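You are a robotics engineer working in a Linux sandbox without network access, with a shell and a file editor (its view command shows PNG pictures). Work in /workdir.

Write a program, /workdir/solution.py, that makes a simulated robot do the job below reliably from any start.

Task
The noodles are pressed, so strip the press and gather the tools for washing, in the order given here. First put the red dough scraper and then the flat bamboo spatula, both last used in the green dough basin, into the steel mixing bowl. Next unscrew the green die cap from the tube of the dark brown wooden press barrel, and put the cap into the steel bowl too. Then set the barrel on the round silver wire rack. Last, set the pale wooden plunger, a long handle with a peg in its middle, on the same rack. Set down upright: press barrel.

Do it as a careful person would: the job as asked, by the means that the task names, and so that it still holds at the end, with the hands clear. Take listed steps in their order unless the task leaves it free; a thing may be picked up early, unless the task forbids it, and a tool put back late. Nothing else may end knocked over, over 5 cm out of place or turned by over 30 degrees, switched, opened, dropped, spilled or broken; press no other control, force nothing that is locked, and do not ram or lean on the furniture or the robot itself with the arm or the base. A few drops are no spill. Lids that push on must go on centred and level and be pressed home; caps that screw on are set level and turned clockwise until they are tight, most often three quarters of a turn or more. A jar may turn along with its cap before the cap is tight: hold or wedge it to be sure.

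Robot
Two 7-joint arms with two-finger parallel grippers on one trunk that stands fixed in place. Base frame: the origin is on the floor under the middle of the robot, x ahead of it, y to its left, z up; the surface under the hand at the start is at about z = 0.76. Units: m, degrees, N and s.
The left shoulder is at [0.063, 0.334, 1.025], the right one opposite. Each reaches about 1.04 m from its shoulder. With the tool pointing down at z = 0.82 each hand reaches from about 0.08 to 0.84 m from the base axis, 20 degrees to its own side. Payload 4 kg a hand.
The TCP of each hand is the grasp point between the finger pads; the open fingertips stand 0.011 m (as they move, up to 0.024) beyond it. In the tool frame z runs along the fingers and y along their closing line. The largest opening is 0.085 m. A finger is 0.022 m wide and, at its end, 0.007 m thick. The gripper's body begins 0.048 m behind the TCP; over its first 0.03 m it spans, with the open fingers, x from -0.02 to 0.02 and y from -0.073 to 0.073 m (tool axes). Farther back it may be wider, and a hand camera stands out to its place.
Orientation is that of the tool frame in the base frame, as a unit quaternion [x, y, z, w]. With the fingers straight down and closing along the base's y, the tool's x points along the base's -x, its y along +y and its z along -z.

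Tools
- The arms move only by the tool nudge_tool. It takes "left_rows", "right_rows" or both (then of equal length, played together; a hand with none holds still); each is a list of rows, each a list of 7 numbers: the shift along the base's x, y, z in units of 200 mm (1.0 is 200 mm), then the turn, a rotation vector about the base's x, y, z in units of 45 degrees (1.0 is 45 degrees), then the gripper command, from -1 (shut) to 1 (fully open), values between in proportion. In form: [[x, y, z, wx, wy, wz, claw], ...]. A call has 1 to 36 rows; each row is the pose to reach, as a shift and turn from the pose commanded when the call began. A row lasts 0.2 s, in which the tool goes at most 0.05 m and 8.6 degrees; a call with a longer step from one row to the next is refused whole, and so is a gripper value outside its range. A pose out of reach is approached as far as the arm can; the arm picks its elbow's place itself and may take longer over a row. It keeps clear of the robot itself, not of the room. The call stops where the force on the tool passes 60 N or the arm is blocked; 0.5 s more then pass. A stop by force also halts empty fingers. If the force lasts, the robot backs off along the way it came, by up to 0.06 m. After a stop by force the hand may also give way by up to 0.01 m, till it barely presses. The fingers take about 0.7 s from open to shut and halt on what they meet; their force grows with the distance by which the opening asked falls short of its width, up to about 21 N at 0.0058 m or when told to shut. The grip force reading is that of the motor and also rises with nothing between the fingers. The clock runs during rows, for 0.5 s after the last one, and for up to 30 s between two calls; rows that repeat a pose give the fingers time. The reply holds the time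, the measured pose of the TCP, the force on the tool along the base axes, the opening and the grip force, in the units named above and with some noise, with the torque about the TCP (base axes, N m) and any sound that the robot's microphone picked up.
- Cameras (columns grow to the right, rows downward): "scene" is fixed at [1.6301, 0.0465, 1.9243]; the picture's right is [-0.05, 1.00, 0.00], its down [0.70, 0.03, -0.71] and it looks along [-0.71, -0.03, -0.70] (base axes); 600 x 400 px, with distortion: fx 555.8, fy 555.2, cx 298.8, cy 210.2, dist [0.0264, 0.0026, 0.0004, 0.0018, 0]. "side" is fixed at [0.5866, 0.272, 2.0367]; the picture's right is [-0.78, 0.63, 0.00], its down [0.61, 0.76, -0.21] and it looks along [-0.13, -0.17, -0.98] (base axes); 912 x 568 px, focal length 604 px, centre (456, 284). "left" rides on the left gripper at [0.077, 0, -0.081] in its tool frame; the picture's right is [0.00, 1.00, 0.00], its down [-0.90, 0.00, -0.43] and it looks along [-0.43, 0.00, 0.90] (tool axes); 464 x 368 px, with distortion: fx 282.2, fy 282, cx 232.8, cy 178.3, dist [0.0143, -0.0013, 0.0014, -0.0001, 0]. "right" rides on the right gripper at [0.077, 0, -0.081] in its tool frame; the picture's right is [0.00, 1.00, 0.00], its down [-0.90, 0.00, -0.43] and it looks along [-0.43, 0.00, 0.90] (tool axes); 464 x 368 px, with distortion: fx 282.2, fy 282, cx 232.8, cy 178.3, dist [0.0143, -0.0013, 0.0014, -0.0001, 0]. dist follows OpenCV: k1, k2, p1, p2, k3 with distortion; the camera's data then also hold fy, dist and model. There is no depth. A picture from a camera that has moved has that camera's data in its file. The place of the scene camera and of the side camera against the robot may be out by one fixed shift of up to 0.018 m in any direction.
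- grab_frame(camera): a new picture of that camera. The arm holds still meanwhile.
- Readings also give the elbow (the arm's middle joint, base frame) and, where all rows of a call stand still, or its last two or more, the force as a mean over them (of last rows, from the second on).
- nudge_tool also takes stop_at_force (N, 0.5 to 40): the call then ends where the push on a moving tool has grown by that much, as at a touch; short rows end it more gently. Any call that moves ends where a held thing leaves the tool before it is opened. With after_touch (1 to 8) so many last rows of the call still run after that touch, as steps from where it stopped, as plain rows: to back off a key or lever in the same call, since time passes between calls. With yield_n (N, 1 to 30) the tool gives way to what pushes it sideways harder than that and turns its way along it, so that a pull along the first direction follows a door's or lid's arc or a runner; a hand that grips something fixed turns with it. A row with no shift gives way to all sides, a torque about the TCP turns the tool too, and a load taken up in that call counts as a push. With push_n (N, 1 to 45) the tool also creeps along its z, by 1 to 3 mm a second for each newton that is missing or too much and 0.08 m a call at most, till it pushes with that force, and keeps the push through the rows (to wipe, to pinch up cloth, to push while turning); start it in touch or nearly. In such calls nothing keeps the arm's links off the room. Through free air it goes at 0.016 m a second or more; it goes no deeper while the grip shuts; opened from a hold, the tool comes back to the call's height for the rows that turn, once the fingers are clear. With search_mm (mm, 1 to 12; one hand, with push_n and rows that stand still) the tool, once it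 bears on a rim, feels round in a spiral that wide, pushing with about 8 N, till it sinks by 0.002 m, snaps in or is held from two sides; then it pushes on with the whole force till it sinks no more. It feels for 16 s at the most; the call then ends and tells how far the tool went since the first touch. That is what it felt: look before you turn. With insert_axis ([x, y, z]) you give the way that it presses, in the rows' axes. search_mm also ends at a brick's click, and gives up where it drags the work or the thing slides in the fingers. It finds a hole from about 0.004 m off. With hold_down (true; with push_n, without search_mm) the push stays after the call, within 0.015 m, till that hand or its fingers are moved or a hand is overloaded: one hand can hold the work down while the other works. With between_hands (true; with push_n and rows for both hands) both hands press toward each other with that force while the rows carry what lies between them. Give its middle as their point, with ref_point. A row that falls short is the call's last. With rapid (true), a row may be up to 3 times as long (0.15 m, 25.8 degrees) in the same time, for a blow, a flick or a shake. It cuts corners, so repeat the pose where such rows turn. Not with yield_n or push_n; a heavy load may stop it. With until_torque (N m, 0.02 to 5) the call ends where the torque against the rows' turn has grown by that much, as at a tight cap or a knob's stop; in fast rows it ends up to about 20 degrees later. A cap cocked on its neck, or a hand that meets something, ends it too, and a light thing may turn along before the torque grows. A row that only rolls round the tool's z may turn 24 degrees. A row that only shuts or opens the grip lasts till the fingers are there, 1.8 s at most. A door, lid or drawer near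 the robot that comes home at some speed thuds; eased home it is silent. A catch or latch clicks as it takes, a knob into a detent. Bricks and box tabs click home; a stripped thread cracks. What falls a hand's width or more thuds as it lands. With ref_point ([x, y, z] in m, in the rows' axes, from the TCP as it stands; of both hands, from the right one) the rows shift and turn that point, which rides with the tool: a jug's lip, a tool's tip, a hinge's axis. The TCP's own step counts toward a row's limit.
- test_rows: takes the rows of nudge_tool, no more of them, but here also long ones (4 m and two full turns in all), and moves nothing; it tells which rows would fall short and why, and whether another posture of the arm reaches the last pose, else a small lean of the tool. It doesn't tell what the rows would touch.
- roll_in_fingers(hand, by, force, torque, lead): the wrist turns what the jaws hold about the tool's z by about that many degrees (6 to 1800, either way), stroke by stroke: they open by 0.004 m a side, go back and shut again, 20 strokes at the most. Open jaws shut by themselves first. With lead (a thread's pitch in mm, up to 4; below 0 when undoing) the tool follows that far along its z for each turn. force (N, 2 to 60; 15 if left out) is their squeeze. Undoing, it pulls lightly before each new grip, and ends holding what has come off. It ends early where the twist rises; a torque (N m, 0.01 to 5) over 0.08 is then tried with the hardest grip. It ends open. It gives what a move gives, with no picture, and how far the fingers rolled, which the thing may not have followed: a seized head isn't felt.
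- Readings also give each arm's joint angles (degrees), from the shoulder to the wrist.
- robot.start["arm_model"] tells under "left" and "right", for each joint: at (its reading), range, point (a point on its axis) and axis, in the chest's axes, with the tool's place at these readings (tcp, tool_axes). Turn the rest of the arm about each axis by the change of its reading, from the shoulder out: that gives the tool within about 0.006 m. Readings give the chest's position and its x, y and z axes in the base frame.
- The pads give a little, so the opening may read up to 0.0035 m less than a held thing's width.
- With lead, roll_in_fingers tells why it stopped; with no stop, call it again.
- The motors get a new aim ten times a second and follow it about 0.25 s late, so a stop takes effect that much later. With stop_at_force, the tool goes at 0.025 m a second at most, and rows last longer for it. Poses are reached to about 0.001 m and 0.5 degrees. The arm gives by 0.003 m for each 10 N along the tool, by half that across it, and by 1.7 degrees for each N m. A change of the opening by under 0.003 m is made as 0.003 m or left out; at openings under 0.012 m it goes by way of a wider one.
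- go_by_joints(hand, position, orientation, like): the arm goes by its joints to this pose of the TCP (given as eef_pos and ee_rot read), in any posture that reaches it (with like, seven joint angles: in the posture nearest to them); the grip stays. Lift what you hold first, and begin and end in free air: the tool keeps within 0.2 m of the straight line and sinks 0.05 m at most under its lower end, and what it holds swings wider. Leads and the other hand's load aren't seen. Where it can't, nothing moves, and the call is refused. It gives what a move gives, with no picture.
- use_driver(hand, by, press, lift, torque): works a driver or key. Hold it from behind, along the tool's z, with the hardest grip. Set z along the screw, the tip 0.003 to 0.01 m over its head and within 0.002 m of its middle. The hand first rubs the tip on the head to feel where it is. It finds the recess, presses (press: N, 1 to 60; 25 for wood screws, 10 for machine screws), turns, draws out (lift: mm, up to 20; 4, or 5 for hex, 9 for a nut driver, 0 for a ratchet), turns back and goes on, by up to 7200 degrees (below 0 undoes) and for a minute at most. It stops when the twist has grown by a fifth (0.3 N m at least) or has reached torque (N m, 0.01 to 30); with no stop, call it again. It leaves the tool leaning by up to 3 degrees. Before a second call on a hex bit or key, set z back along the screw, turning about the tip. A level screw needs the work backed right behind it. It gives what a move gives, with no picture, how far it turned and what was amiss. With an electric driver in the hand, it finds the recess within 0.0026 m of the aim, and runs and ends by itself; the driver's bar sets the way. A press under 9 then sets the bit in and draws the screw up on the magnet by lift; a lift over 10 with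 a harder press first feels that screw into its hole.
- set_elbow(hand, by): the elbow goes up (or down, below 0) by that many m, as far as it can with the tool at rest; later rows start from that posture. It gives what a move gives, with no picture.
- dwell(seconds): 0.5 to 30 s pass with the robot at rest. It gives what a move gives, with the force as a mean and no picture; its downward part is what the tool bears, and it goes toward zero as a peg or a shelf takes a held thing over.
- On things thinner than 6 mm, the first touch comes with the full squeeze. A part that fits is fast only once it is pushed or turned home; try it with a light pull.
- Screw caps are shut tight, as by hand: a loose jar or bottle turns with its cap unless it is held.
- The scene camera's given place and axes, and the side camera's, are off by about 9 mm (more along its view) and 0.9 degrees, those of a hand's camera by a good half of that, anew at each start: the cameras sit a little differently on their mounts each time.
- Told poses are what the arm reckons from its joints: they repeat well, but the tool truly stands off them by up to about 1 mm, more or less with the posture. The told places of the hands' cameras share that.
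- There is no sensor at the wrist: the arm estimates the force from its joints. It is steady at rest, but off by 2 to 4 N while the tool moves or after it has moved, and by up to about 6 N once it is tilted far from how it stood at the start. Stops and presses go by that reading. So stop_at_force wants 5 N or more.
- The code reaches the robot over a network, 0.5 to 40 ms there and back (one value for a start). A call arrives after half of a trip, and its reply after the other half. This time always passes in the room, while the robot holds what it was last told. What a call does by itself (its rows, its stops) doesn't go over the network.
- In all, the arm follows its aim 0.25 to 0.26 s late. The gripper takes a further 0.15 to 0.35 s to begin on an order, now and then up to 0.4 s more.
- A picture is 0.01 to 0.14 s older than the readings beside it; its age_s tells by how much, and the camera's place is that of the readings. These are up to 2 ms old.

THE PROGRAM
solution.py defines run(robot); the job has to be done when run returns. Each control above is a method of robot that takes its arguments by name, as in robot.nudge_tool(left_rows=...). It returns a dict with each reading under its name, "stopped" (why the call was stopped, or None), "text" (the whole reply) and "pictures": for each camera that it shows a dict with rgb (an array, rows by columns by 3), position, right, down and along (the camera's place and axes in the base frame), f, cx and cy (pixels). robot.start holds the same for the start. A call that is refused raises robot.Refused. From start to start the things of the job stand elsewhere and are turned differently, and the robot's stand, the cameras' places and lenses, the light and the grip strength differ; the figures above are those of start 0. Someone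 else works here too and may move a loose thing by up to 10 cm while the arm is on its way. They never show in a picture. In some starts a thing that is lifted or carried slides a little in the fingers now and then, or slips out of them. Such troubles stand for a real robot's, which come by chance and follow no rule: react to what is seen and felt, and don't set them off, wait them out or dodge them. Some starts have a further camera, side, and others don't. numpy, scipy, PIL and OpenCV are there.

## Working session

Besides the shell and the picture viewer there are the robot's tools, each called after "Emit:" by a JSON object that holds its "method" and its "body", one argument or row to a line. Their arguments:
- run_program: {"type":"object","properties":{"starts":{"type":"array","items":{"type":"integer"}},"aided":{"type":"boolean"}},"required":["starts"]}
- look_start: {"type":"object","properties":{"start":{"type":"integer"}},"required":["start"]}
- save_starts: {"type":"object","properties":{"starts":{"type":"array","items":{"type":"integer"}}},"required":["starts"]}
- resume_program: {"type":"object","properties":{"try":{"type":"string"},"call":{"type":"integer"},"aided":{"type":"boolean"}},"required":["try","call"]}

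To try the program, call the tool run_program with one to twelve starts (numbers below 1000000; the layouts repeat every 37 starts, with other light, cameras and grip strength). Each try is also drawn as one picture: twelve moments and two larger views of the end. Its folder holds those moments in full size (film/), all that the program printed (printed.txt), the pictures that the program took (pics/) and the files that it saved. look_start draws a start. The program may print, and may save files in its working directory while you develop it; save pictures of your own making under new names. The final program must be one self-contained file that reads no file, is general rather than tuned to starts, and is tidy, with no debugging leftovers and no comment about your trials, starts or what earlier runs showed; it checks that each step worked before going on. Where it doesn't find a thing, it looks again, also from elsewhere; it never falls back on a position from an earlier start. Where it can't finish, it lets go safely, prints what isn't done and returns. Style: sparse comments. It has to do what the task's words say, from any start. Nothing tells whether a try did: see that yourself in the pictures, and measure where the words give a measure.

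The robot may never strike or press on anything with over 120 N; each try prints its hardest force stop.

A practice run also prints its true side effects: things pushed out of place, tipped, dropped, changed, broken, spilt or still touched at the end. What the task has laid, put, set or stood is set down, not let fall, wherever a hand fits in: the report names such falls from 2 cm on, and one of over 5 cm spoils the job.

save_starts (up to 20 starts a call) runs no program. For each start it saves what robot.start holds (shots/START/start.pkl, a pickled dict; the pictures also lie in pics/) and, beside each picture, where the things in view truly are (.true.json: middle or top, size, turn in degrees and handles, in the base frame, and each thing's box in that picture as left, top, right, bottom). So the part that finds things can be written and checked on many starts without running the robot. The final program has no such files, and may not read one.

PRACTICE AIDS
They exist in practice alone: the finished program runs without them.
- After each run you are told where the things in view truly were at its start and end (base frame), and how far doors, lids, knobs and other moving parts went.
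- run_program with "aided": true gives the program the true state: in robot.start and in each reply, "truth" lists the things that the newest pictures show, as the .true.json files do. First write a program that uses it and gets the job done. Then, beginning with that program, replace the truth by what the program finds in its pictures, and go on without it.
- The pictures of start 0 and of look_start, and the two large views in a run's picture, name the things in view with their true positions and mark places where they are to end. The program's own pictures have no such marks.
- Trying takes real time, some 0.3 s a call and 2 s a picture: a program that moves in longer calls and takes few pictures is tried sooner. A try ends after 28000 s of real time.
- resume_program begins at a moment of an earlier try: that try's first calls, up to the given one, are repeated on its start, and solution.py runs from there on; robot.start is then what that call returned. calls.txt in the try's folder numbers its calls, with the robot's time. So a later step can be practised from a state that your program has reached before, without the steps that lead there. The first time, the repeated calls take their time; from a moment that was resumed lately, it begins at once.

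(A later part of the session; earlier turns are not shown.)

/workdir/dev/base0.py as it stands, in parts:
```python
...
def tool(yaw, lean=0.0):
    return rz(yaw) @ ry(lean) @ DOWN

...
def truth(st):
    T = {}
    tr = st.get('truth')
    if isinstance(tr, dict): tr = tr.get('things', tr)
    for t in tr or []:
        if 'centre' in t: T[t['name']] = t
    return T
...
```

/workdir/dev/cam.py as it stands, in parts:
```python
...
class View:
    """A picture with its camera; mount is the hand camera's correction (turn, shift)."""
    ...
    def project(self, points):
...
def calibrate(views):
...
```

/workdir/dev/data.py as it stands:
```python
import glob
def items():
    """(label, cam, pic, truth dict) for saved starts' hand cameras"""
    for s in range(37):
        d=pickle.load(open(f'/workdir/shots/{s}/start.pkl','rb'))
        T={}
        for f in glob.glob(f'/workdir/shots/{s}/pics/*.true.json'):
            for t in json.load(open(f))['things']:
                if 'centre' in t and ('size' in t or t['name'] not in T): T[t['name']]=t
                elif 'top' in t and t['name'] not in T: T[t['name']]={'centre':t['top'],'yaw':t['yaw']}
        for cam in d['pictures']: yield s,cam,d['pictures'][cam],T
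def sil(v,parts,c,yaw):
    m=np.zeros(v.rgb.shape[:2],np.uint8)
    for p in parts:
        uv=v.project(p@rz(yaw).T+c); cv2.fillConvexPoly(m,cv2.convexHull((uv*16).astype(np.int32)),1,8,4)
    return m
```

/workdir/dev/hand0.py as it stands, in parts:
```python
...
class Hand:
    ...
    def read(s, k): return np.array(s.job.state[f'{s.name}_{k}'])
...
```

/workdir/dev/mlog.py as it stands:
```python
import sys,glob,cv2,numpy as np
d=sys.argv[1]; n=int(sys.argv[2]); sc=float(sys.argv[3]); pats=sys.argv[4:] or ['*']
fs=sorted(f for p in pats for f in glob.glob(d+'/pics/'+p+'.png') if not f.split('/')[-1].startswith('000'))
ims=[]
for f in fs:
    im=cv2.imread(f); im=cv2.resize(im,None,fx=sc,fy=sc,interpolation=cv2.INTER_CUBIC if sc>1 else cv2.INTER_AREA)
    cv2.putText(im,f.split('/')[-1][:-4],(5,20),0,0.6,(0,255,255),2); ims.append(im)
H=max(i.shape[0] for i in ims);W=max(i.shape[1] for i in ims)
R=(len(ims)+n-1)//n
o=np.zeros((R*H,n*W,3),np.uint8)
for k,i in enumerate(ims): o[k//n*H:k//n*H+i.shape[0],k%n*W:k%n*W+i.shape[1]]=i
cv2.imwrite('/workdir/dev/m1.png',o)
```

```bash
cd /workdir; for s in 3 4 5 8 14 32; do echo == $s; grep -h '!!\|relocate' runs/008_start$s/printed.txt | grep -v 'noodle nest\|come off' | cut -c1-200; grep -h ' rel ' runs/008_start$s/printed.txt | awk '{printf "%s:%s ", $2, $0}' | sed 's/  rel [a-z]* //g; s/ call [0-9]*//g; s/yaw/y/g; s/tilt/t/g' | cut -c1-0; done 2>/dev/null; grep -h ' rel ' runs/008_start8/printed.txt; grep -h -B3 -A3 '0.546' runs/008_start5/printed.txt | head -20 | cut -c1-150
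```

```text
== 3
relocate 0 0 15 180
== 4
relocate 0 0 -15 0
== 5
  !! call 43 nudge_tool dough scraper [0.373, 0.047, 0.778] 90.0 -> [0.373, 0.052, 0.773] 90.0 32 L [0.3709, 0.0501, 1.0202] R [0.5002, -0.4501, 1.2007]
relocate 0 0 0 0
  !! call 102 nudge_tool noodle press barrel [0.583, -0.206, 0.807] 175.0 -> [0.569, -0.179, 0.807] 174.0 0 L [0.3502, 0.5, 1.1503] R [0.5824, -0.2057, 0.9102]
  !! call 103 grab_frame noodle press barrel [0.569, -0.179, 0.807] 174.0 -> [0.564, -0.168, 0.807] 172.0 0 L [0.3502, 0.5, 1.1503] R [0.5824, -0.2057, 0.9102]
  !! call 104 nudge_tool noodle press barrel [0.564, -0.168, 0.807] 172.0 -> [0.555, -0.149, 0.807] 169.0 0 L [0.3502, 0.5, 1.1503] R [0.583, -0.206, 0.8515]
  !! call 116 nudge_tool noodle press barrel [0.555, -0.149, 0.882] 169.0 -> [0.546, -0.227, 0.807] 171.0 0 L [0.3502, 0.5, 1.1502] R [0.5393, -0.2889, 0.9277]
  !! call 116 stopped stopped in row 6 (right hand): the held thing left the tool; the commanded pose is now the measured one
== 8
relocate 0 0 -30 0
== 14
relocate 0 0 -15 0
== 32
relocate 0 0 0 180
!! short of [ 0.48  -0.13   0.989] t 167.9 l [0.4803, -0.1295, 0.9388] F [0.7, -0.1, 1.1] T [-0.01, 0.22, 0.0] w 0.0599 g 0.0 q [61, 38, 5, 78, 22, 52, 111] 
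!! un2(robot)
    s.show('!! short of %s' % p.round(3)); raise RuntimeError('short')
  rel shut  scraper [ 7.  0. 13.] yaw 359 tilt 1 w 0.0216 call 37
  rel lift  scraper [ 4. -0. 12.] yaw 0 tilt 1 w 0.0212 call 38
  rel over  scraper [ 5.  0. 11.] yaw 360 tilt 0 w 0.0212 call 40
  rel in  scraper [ 5. -0. 12.] yaw 0 tilt 1 w 0.0212 call 41
  rel touch  scraper [ 5. -0. 12.] yaw 0 tilt 0 w 0.0212 call 42
  rel shut  spatula [ 1.  0. 22.] yaw 360 tilt 7 w 0.0208 call 54
  rel lift  spatula [ 1.  0. 22.] yaw 360 tilt 7 w 0.0208 call 55
  rel over  spatula [ 1. -0. 22.] yaw 360 tilt 7 w 0.0208 call 57
  rel in  spatula [ 1. -0. 23.] yaw 0 tilt 7 w 0.0208 call 58
  rel touch  spatula [ 0. -1. 22.] yaw 0 tilt 7 w 0.0208 call 59
  rel shut s barrel [ 0. -0. 55.] yaw 3 tilt 0 w 0.044 call 69
  rel moved s barrel [ 1.  1. 55.] yaw 4 tilt 0 w 0.044 call 71
  rel lift die cap [ 0. -0. 16.] yaw 154 tilt 0 w 0.0436 call 92
  rel over die cap [ 0.  0. 17.] yaw 154 tilt 0 w 0.0436 call 100
  rel touch die cap [ 0. -1. 16.] yaw 154 tilt 0 w 0.0436 call 103
  rel shut s barrel [ 1.  1. 45.] yaw 0 tilt 0 w 0.038 call 114
  rel lift s barrel [ 0.  0. 45.] yaw 0 tilt 0 w 0.038 call 115
  rel over s barrel [ 0.  0. 48.] yaw 360 tilt 0 w 0.038 call 117
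  rel touch s barrel [ 0. -0. 48.] yaw 360 tilt 0 w 0.038 call 118
  rel shut  plunger [-19.  -0.  28.] yaw 42 tilt 0 w 0.028 call 128
  rel drawn  plunger [-19.  -1.  28.] yaw 42 tilt 0 w 0.028 call 130
  rel shut  plunger [-1. -0. 50.] yaw 360 tilt 0 w 0.0284 call 141
  rel lift  plunger [ 1. -0. 50.] yaw 0 tilt 3 w 0.0284 call 142
  rel over  plunger [-0. -1. 57.] yaw 6 tilt 1 w 0.028 call 144
  rel touch  plunger [-0.  0. 58.] yaw 6 tilt 0 w 0.028 call 145
  truth noodle press barrel [0.555, -0.149, 0.807] 169.0 0
  rel shut s barrel [ 1. -0. 45.] yaw 0 tilt 0 w 0.038 call 114
  rel lift s barrel [ 0.  0. 46.] yaw 0 tilt 0 w 0.038 call 115
  truth steaming rack [0.503, -0.546, 0.786] 78.0 0
  !! call 116 nudge_tool noodle press barrel [0.555, -0.149, 0.882] 169.0 -> [0.546, -0.227, 0.807] 171.0 0 L [0.3502, 0.5, 1.1502] R [0.5393, -0.2889
  !! call 116 stopped stopped in row 6 (right hand): the held thing left the tool; the commanded pose is now the measured one
  rel over s barrel [ -1. -62. 120.] yaw 359 tilt 0 w 0.0 call 117
  truth noodle press barrel [0.546, -0.227, 0.807] 171.0 0
  truth noodle press barrel [0.546, -0.227, 0.807] 171.0 0
  rel shut s barrel [-0. -0. 45.] yaw 360 tilt 0 w 0.038 call 125
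  rel lift s barrel [-0. -0. 45.] yaw 360 tilt 0 w 0.038 call 126
  truth steaming rack [0.503, -0.546, 0.786] 78.0 0
  rel over s barrel [ 0.  0. 45.] yaw 359 tilt 0 w 0.038 call 128
  rel touch s barrel [-0.  1. 45.] yaw 359 tilt 0 w 0.038 call 129
 t 240.5 r [0.5034, -0.6065, 0.9023] F [0.5, -0.3, -1.1] T [-0.06, 0.06, -0.11] w 0.038 g 34.4 q [-36, 36, -6, 83, 4, 61, 29] stopped in row 8 (right 
--
  truth noodle press plunger [0.683, -0.199, 0.817] 0.0 0
  rel shut  plunger [-0.  1. 50.] yaw 180 tilt 0 w 0.0284 call 152
  rel lift  plunger [-1.  0. 50.] yaw 180 tilt 0 w 0.0284 call 153
  truth steaming rack [0.503, -0.546, 0.786] 78.0 0
```

```bash
cd /workdir
cat >> dev/data.py <<'E'
def runlog(d):
    out=[]
    with open(d+'/log.pkl','rb') as f:
        while True:
            try: out.append(pickle.load(f))
            except EOFError: break
    return out
E
cat > dev/t5.py <<'E'
for f in ('base0','cam','models','data'): exec(open(f'dev/{f}.py').read())
np.set_printoptions(precision=2,suppress=True,linewidth=200)
D=[]
for d in sorted(glob.glob('runs/008_*')):
    log=runlog(d); M={}; W={}
    for h in ('left','right'):
        V=[View(st['pictures'][c]) for t,c,st,s in log if c==h and t=='cal']; M[h]=calibrate(V)
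        W[h]=np.median(np.concatenate([v.rgb[:230].reshape(-1,3) for v in V]),0)
    T={}
    for t,c,st,s in log:
        T.update(truth(st))
        D.append(dict(run=d[5:],tag=t,cam=c,pic=st['pictures'][c],mount=M[c],white=W[c],truth=dict(T),seen=list(truth(st)),width=s[c+'_gripper_width']))
    if d.endswith('t3'):
      for e in D:
        if e['run']!=d[5:] or e['cam']!='right': continue
        v=View(e['pic'],e['mount']); b=np.array(T['steel mixing bowl']['centre'])
        P=np.stack(np.meshgrid(b[0]+np.arange(.3,.36,.003),b[1]+np.arange(-.42,-.36,.003),[.76]),-1).reshape(-1,3); uv=v.project(P).astype(int)
        if (uv>=0).all() and (uv<[464,235]).all(): x=np.log(v.rgb[uv[:,1],uv[:,0]].mean(0)); print(e['tag'],x.mean().round(2),(x[0]-x[1]).round(3),(x[1]-x[2]).round(3))
pickle.dump(D,open('dev/D.pkl','wb')); print(len(D))
E
python3 dev/t5.py;  python3 dev/mlog.py runs/008_start5 7 0.58
```

```text
pairs [297, 372, 361, 293, 192, 247] inl 1639 of 1762 med 0.0004 mount [ 0.32  0.3  -0.78] [ 2.  -0.5 -0.2]
pairs [264, 341, 352, 319, 197, 246] inl 1615 of 1719 med 0.0005 mount [-0.42  0.6  -0.58] [-4.2  2.2 12.7]
pairs [367, 485, 445, 403, 270, 387] inl 2212 of 2357 med 0.0003 mount [-0.01  0.27 -0.32] [ 0.7  1.5 16.1]
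pairs [265, 312, 261, 261, 141, 165] inl 1287 of 1405 med 0.0006 mount [-0.71 -0.2   0.19] [-1.4  2.9  2. ]
survey 5.11 -0.003 0.044
cal 5.06 -0.003 0.043
cal 5.05 -0.003 0.042
cal 5.13 -0.003 0.044
survey 5.12 -0.003 0.042
cap off 5.16 -0.003 0.043
noodle press plunger 4.48 0.127 0.214
pairs [228, 299, 264, 298, 116, 244] inl 1289 of 1449 med 0.0004 mount [-0.29  0.07 -0.1 ] [ 3.3 -3.7 -6. ]
pairs [314, 377, 430, 291, 223, 249] inl 1740 of 1884 med 0.0003 mount [0.32 0.26 0.4 ] [-3.2  5.3 11.5]
pairs [202, 303, 279, 254, 85, 207] inl 1228 of 1330 med 0.0006 mount [-0.4  -0.56 -0.13] [-2.3 -4.4  2.7]
pairs [265, 374, 259, 338, 168, 271] inl 1521 of 1675 med 0.0005 mount [-0.14  0.13  0.71] [4.3 2.9 1.3]
pairs [228, 386, 319, 256, 97, 232] inl 1422 of 1518 med 0.0005 mount [0.21 0.08 0.02] [ 1.2 -0.4  8.4]
pairs [282, 419, 350, 390, 188, 252] inl 1732 of 1881 med 0.0005 mount [ 0.44  0.34 -0.15] [-0.7  8.4 -5.7]
pairs [237, 347, 285, 310, 120, 273] inl 1467 of 1572 med 0.0004 mount [-0.1   0.3  -0.83] [-0.2 -4.8 -5.6]
pairs [315, 473, 384, 374, 221, 309] inl 1907 of 2076 med 0.0004 mount [ 0.21  0.33 -0.66] [-3.2  4.8 -3.6]
231
```

View /workdir/dev/m1.png

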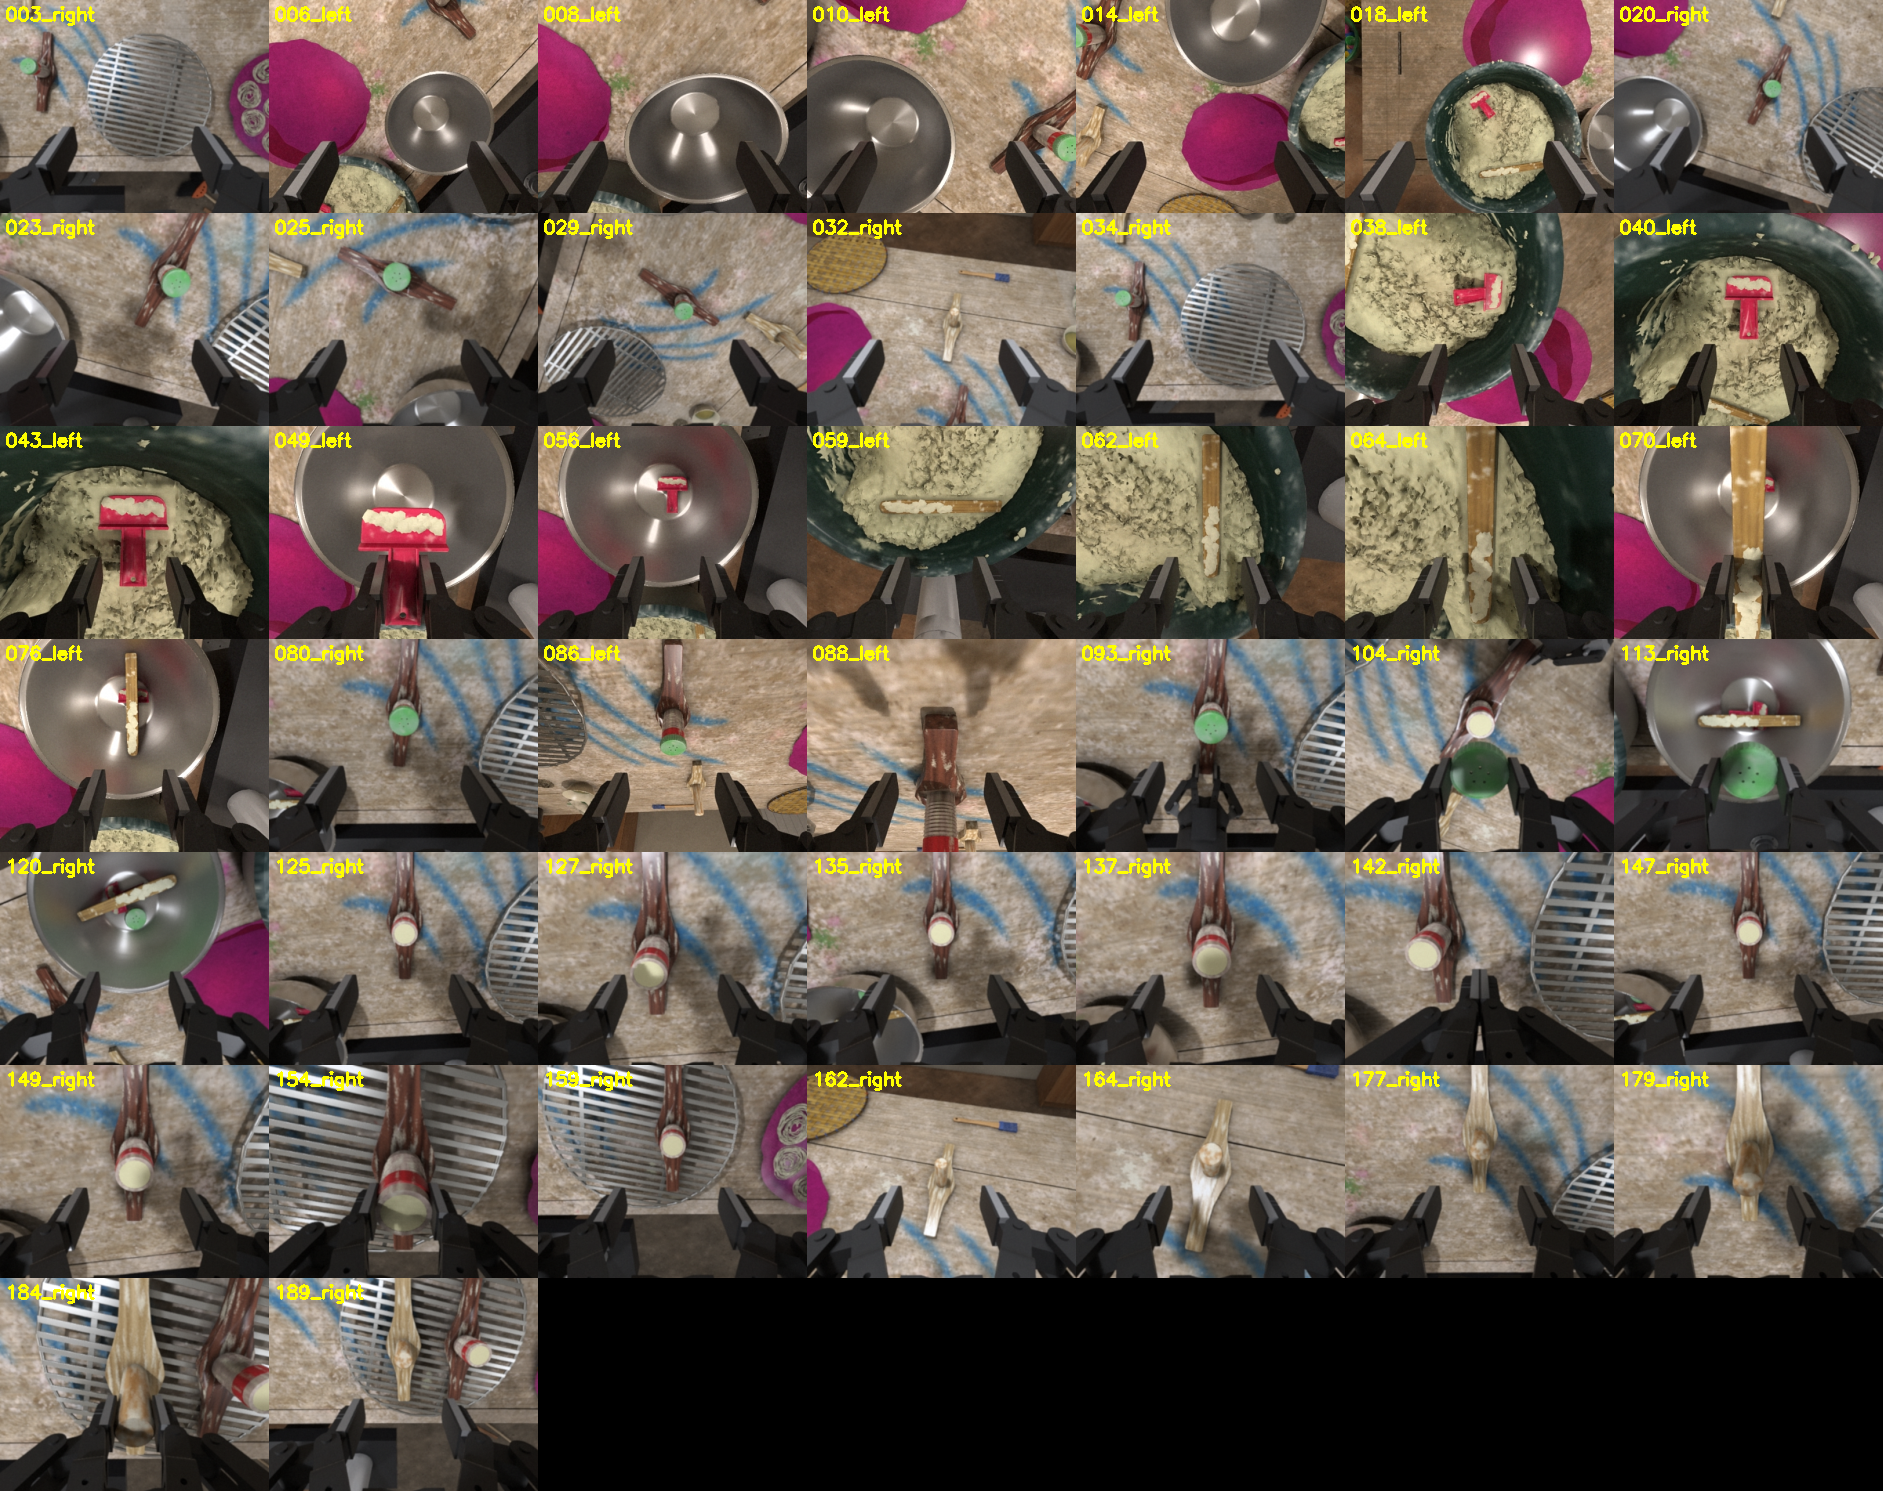

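```bash
cd /workdir; ls; ls dev runs; cat dev/base0.py dev/kin.py dev/hand0.py
```

```text
dev
pics
runs
shots
solution.py
start0
dev:
D.pkl
base0.py
cam.py
data.py
e1.py
e2.py
e3.py
e4.py
e5.py
hand0.py
kin.py
m0.pkl
m1.png
m2.png
mlog.py
models.py
mont.py
spy.py
t1.py
t2.py
t3.py
t4.py
t5.py
table.py

runs:
003_start0
004_start0
005_start0
006_start1
006_start2
007_start1
008_start14
008_start3
008_start32
008_start4
008_start5
008_start8
import math, pickle, json, os, sys
import numpy as np, cv2
from scipy.spatial.transform import Rotation as Rot

DOWN = np.diag([-1.0, 1.0, -1.0])
def rz(d): return Rot.from_euler('z', d, degrees=True).as_matrix()
def ry(d): return Rot.from_euler('y', d, degrees=True).as_matrix()
def tool(yaw, lean=0.0):
    return rz(yaw) @ ry(lean) @ DOWN

class Bot:
    def __init__(s, robot):
        s.r = robot; s.st = robot.start; s.n = 0
        s.claw = {h: min(1.0, robot.start[h + '_gripper_width'] / 0.085 * 2 - 1) for h in ('left', 'right')}
        s.log = []
    def pos(s, h): return np.array(s.st[h + '_eef_pos'])
    def rot(s, h): return Rot.from_quat(s.st[h + '_ee_rot']).as_matrix()
    def show(s, h, tag=''):
        st = s.st
        print(tag, 't', st['t'], h, st[h + '_eef_pos'], st[h + '_ee_rot'], 'F', st[h + '_force'], 'T', st[h + '_torque'], 'w', st[h + '_gripper_width'], 'g', st[h + '_grip_force'], 'q', st[h + '_joint angles'], 'stop', st['stopped'], list(st.get('pictures', {})))
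    def move(s, h, p=None, R=None, width=None, step=0.04, turn=7.5, hold=0, **kw):
        p0, R0 = s.pos(h), s.rot(h)
        p = p0 if p is None else np.asarray(p, float)
        R = R0 if R is None else R
        if width is not None: s.claw[h] = float(np.clip(width / 0.085 * 2 - 1, -1, 1))
        d = p - p0; w = Rot.from_matrix(R @ R0.T).as_rotvec(degrees=True)
        n = max(1, math.ceil(max(np.linalg.norm(d) / step, np.linalg.norm(w) / turn)))
        rows = [[*(d * k / n / 0.2), *(w * k / n / 45), s.claw[h]] for k in range(1, n + 1)]
        rows += [rows[-1]] * hold
        rows = [[float(x) for x in r] for r in rows]
        if len(rows) > 36:
            s.move(h, p0 + d / 2, Rot.from_rotvec(w / 2, degrees=True).as_matrix() @ R0, None, step, turn, 0, **kw)
            if s.st['stopped']: return s.st
            return s.move(h, p, R, None, step, turn, hold, **kw)
        s.st = s.r.nudge_tool(**{h + '_rows': rows}, **kw)
        return s.st
    def snap(s, cam, tag=''):
        st = s.r.grab_frame(camera=cam)
        s.log.append((tag, cam, st))
        pickle.dump(s.log, open('log.pkl', 'wb'))
        return st
def truth(st):
    T = {}
    tr = st.get('truth')
    if isinstance(tr, dict): tr = tr.get('things', tr)
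    for t in tr or []:
        if 'centre' in t: T[t['name']] = t
    return T
def seed(c, h, p, yaw):
    sgn = 1 if h == 'right' else -1
    az = math.degrees(math.atan2(p[1] - c.points[1][1], p[0] - c.points[1][0]))
    q7 = (sgn * (yaw - az) + 0) % 360 - 180
    return np.array([sgn * az, 35, 0, 85, 0, 60, q7])
def jump(b, h, p, yaw, lean=0):
    c = Chain(b.r.start, h); p = np.array(p, float); R = tool(yaw, lean)
    q = c.solve(p, R, seed(c, h, p, yaw))
    b.st = b.r.go_by_joints(hand=h, position=p.tolist(), orientation=Rot.from_matrix(R).as_quat().tolist(), like=None if q is None else q.tolist())
    print('like', None if q is None else q.round())
    b.show(h)
def skew_turn(axis, angle):
    x, y, z = axis
    k = np.array([[0, -z, y], [z, 0, -x], [-y, x, 0]])
    return np.eye(3) + math.sin(angle) * k + (1 - math.cos(angle)) * k @ k


class Chain:
    """Kinematics of one arm in the base frame; joint angles in degrees."""

    def __init__(self, start, hand):
        m = start['arm_model'][hand]
        origin, axes = np.array(start['chest position']), np.array(start['chest axes']).T
        self.at = np.array(m['at'])
        self.low, self.high = np.array(m['range']).T
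        self.points = np.array(m['point']) @ axes.T + origin
        self.axes = np.array(m['axis']) @ axes.T
        self.axes /= np.linalg.norm(self.axes, axis=1)[:, None]
        self.tcp = axes @ m['tcp'] + origin
        self.turn = Rot.from_matrix(axes @ np.array(m['tool_axes']).T).as_matrix()

    def forward(self, q):
        R, t = np.eye(3), np.zeros(3)
        points, axes = [], []
        for p, a, d in zip(self.points, self.axes, np.radians(q - self.at)):
            points.append(R @ p + t)
            axes.append(R @ a)
            R = R @ skew_turn(a, d)
            t = points[-1] - R @ p
        return R @ self.tcp + t, R @ self.turn, np.array(points), np.array(axes)

    def solve(self, p, R, q, steps=40):
        """Joint angles near q that reach the pose with the elbow high, or None."""
        q = np.array(q, float)
        for i in range(steps):
            tcp, turn, points, axes = self.forward(q)
            err = np.r_[p - tcp, 0.3 * cv2.Rodrigues(R @ turn.T)[0].ravel()]
            J = np.vstack([np.cross(axes, tcp - points).T, 0.3 * axes.T])
            inverse = J.T @ np.linalg.inv(J @ J.T + 1e-4 * np.eye(6))
            rise = np.r_[np.cross(axes[:3], points[3] - points[:3])[:, 2], np.zeros(4)]
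            away = np.clip(self.low + 20 - q, 0, None) - np.clip(q - self.high + 20, 0, None)
            wish = (rise + 0.02 * away) * (i < steps - 8)
            dq = np.degrees(inverse @ err + wish - inverse @ (J @ wish))
            q = np.clip(q + dq * min(1, 20 / (np.abs(dq).max() + 1e-9)), self.low, self.high)
            if np.abs(dq).max() < 0.05:
                break
        return q if np.linalg.norm(err) < 0.002 else None

    def margin(self, q):
        return float(np.minimum(q - self.low, self.high - q).min())
def tip(width):
    s = width / 0.114 - 0.1045
    return 0.011 + 0.057 * (math.sqrt(1 - s * s) - 0.766)
def unit(yaw): return np.array([math.cos(math.radians(yaw)), math.sin(math.radians(yaw)), 0.0])
def bearing(v): return math.degrees(math.atan2(v[1], v[0]))
UP = np.array([0, 0, 1.0])
class Hand:
    def __init__(s, job, name):
        s.job, s.name, s.robot = job, name, job.robot
        s.chain = Chain(s.robot.start, name); s.claw = 1.0
        s.sign = 1 if name == 'right' else -1
    def read(s, k): return np.array(s.job.state[f'{s.name}_{k}'])
    @property
    def p(s): return s.read('eef_pos')
    @property
    def R(s): return Rot.from_quat(s.read('ee_rot')).as_matrix()
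    def azimuth(s, p): return bearing(p - s.chain.points[1])
    def split(s, p, R):
        axis = np.cross(-UP, R[:, 2]); n = np.linalg.norm(axis)
        swing = axis / max(n, 1e-9) * math.atan2(n, -R[2, 2])
        flat = Rot.from_rotvec(-swing).as_matrix() @ R
        az = s.azimuth(p - 0.3 * R[:, 2])
        return swing, az + (bearing(-flat[:, 0]) - az) % 360
    def posture(s, p, R):
        az = s.azimuth(p - 0.3 * R[:, 2])
        q = [s.sign * az, 35, 0, 85, 0, 60, s.sign * (s.split(p, R)[1] - az - 180)]
        return s.chain.solve(p, R, q)
    def show(s, tag=''):
        st = s.job.state; h = s.name
        print(tag, 't', st['t'], h[0], st[h + '_eef_pos'], 'F', st[h + '_force'], 'T', st[h + '_torque'], 'w', st[h + '_gripper_width'], 'g', st[h + '_grip_force'], 'q', np.round(st[h + '_joint angles']).astype(int).tolist(), (st['stopped'] or '')[:50])
    def jump(s, p, R):
        p = np.array(p, float); q = s.posture(p, R)
        s.job.state = s.robot.go_by_joints(hand=s.name, position=p.tolist(), orientation=Rot.from_matrix(R).as_quat().tolist(), like=None if q is None else q.tolist())
    def move(s, p=None, R=None, step=0.035, **kw):
        p0, R0 = s.p, s.R
        p = p0 if p is None else np.array(p, float); R = R0 if R is None else R
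        (s0, y0), (s1, y1) = s.split(p0, R0), s.split(p, R)
        q = s.read('joint angles')
        if q[5] < 25 or abs(q[4]) > 110: y1 = y0 + (y1 - y0 + 180) % 360 - 180
        else:
            want = s.azimuth(p0 - 0.3 * R0[:, 2]) + 180 + s.sign * q[6]; y0 = want + (y0 - want + 180) % 360 - 180
        n = max(1, math.ceil(max(np.linalg.norm(p - p0) / step, (abs(y1 - y0) + np.degrees(np.linalg.norm(s1 - s0))) / 8)))
        path = [(p0 + (p - p0) * t, Rot.from_rotvec(s0 + (s1 - s0) * t).as_matrix() @ tool(y0 + (y1 - y0) * t)) for t in np.arange(1, n + 1) / n]
        for i in range(0, n, 20):
            p0, R0 = (s.p, s.R) if i == 0 else path[i - 1]
            rows = [[*((a - p0) / 0.2).tolist(), *(Rot.from_matrix(b @ R0.T).as_rotvec(degrees=True) / 45).tolist(), s.claw] for a, b in path[i:i + 20]]
            s.job.state = s.robot.nudge_tool(**{s.name + '_rows': rows}, **kw)
            if s.job.state['stopped']: break
        if not s.job.state['stopped'] and (np.linalg.norm(s.p - p) > 0.008 or Rot.from_matrix(s.R @ R.T).magnitude() > 0.06):
            s.show('!! short of %s' % p.round(3)); raise RuntimeError('short')
    def elbow(s):
        s.job.state = s.robot.set_elbow(hand=s.name, by=0.25); s.show('elbow')
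    def grip(s, width):
        s.claw = float(np.clip(width / 0.0425 - 1, -1, 1))
        s.job.state = s.robot.nudge_tool(**{s.name + '_rows': [[0, 0, 0, 0, 0, 0, s.claw]]})
class Job:
    def __init__(s, robot):
        s.robot, s.state = robot, robot.start
        s.left, s.right = Hand(s, 'left'), Hand(s, 'right'); s.T = truth(robot.start); s.log = []
    def snap(s, cam, tag=''):
        st = s.robot.grab_frame(camera=cam); s.T.update(truth(st))
        pickle.dump((tag, cam, st, s.state), open('log.pkl', 'ab'))
    def at(s, name):
        t = s.T[name]; print('  truth', name, t['centre'], t.get('yaw'), t.get('tilt')); return np.array(t['centre']), t.get('yaw')
```

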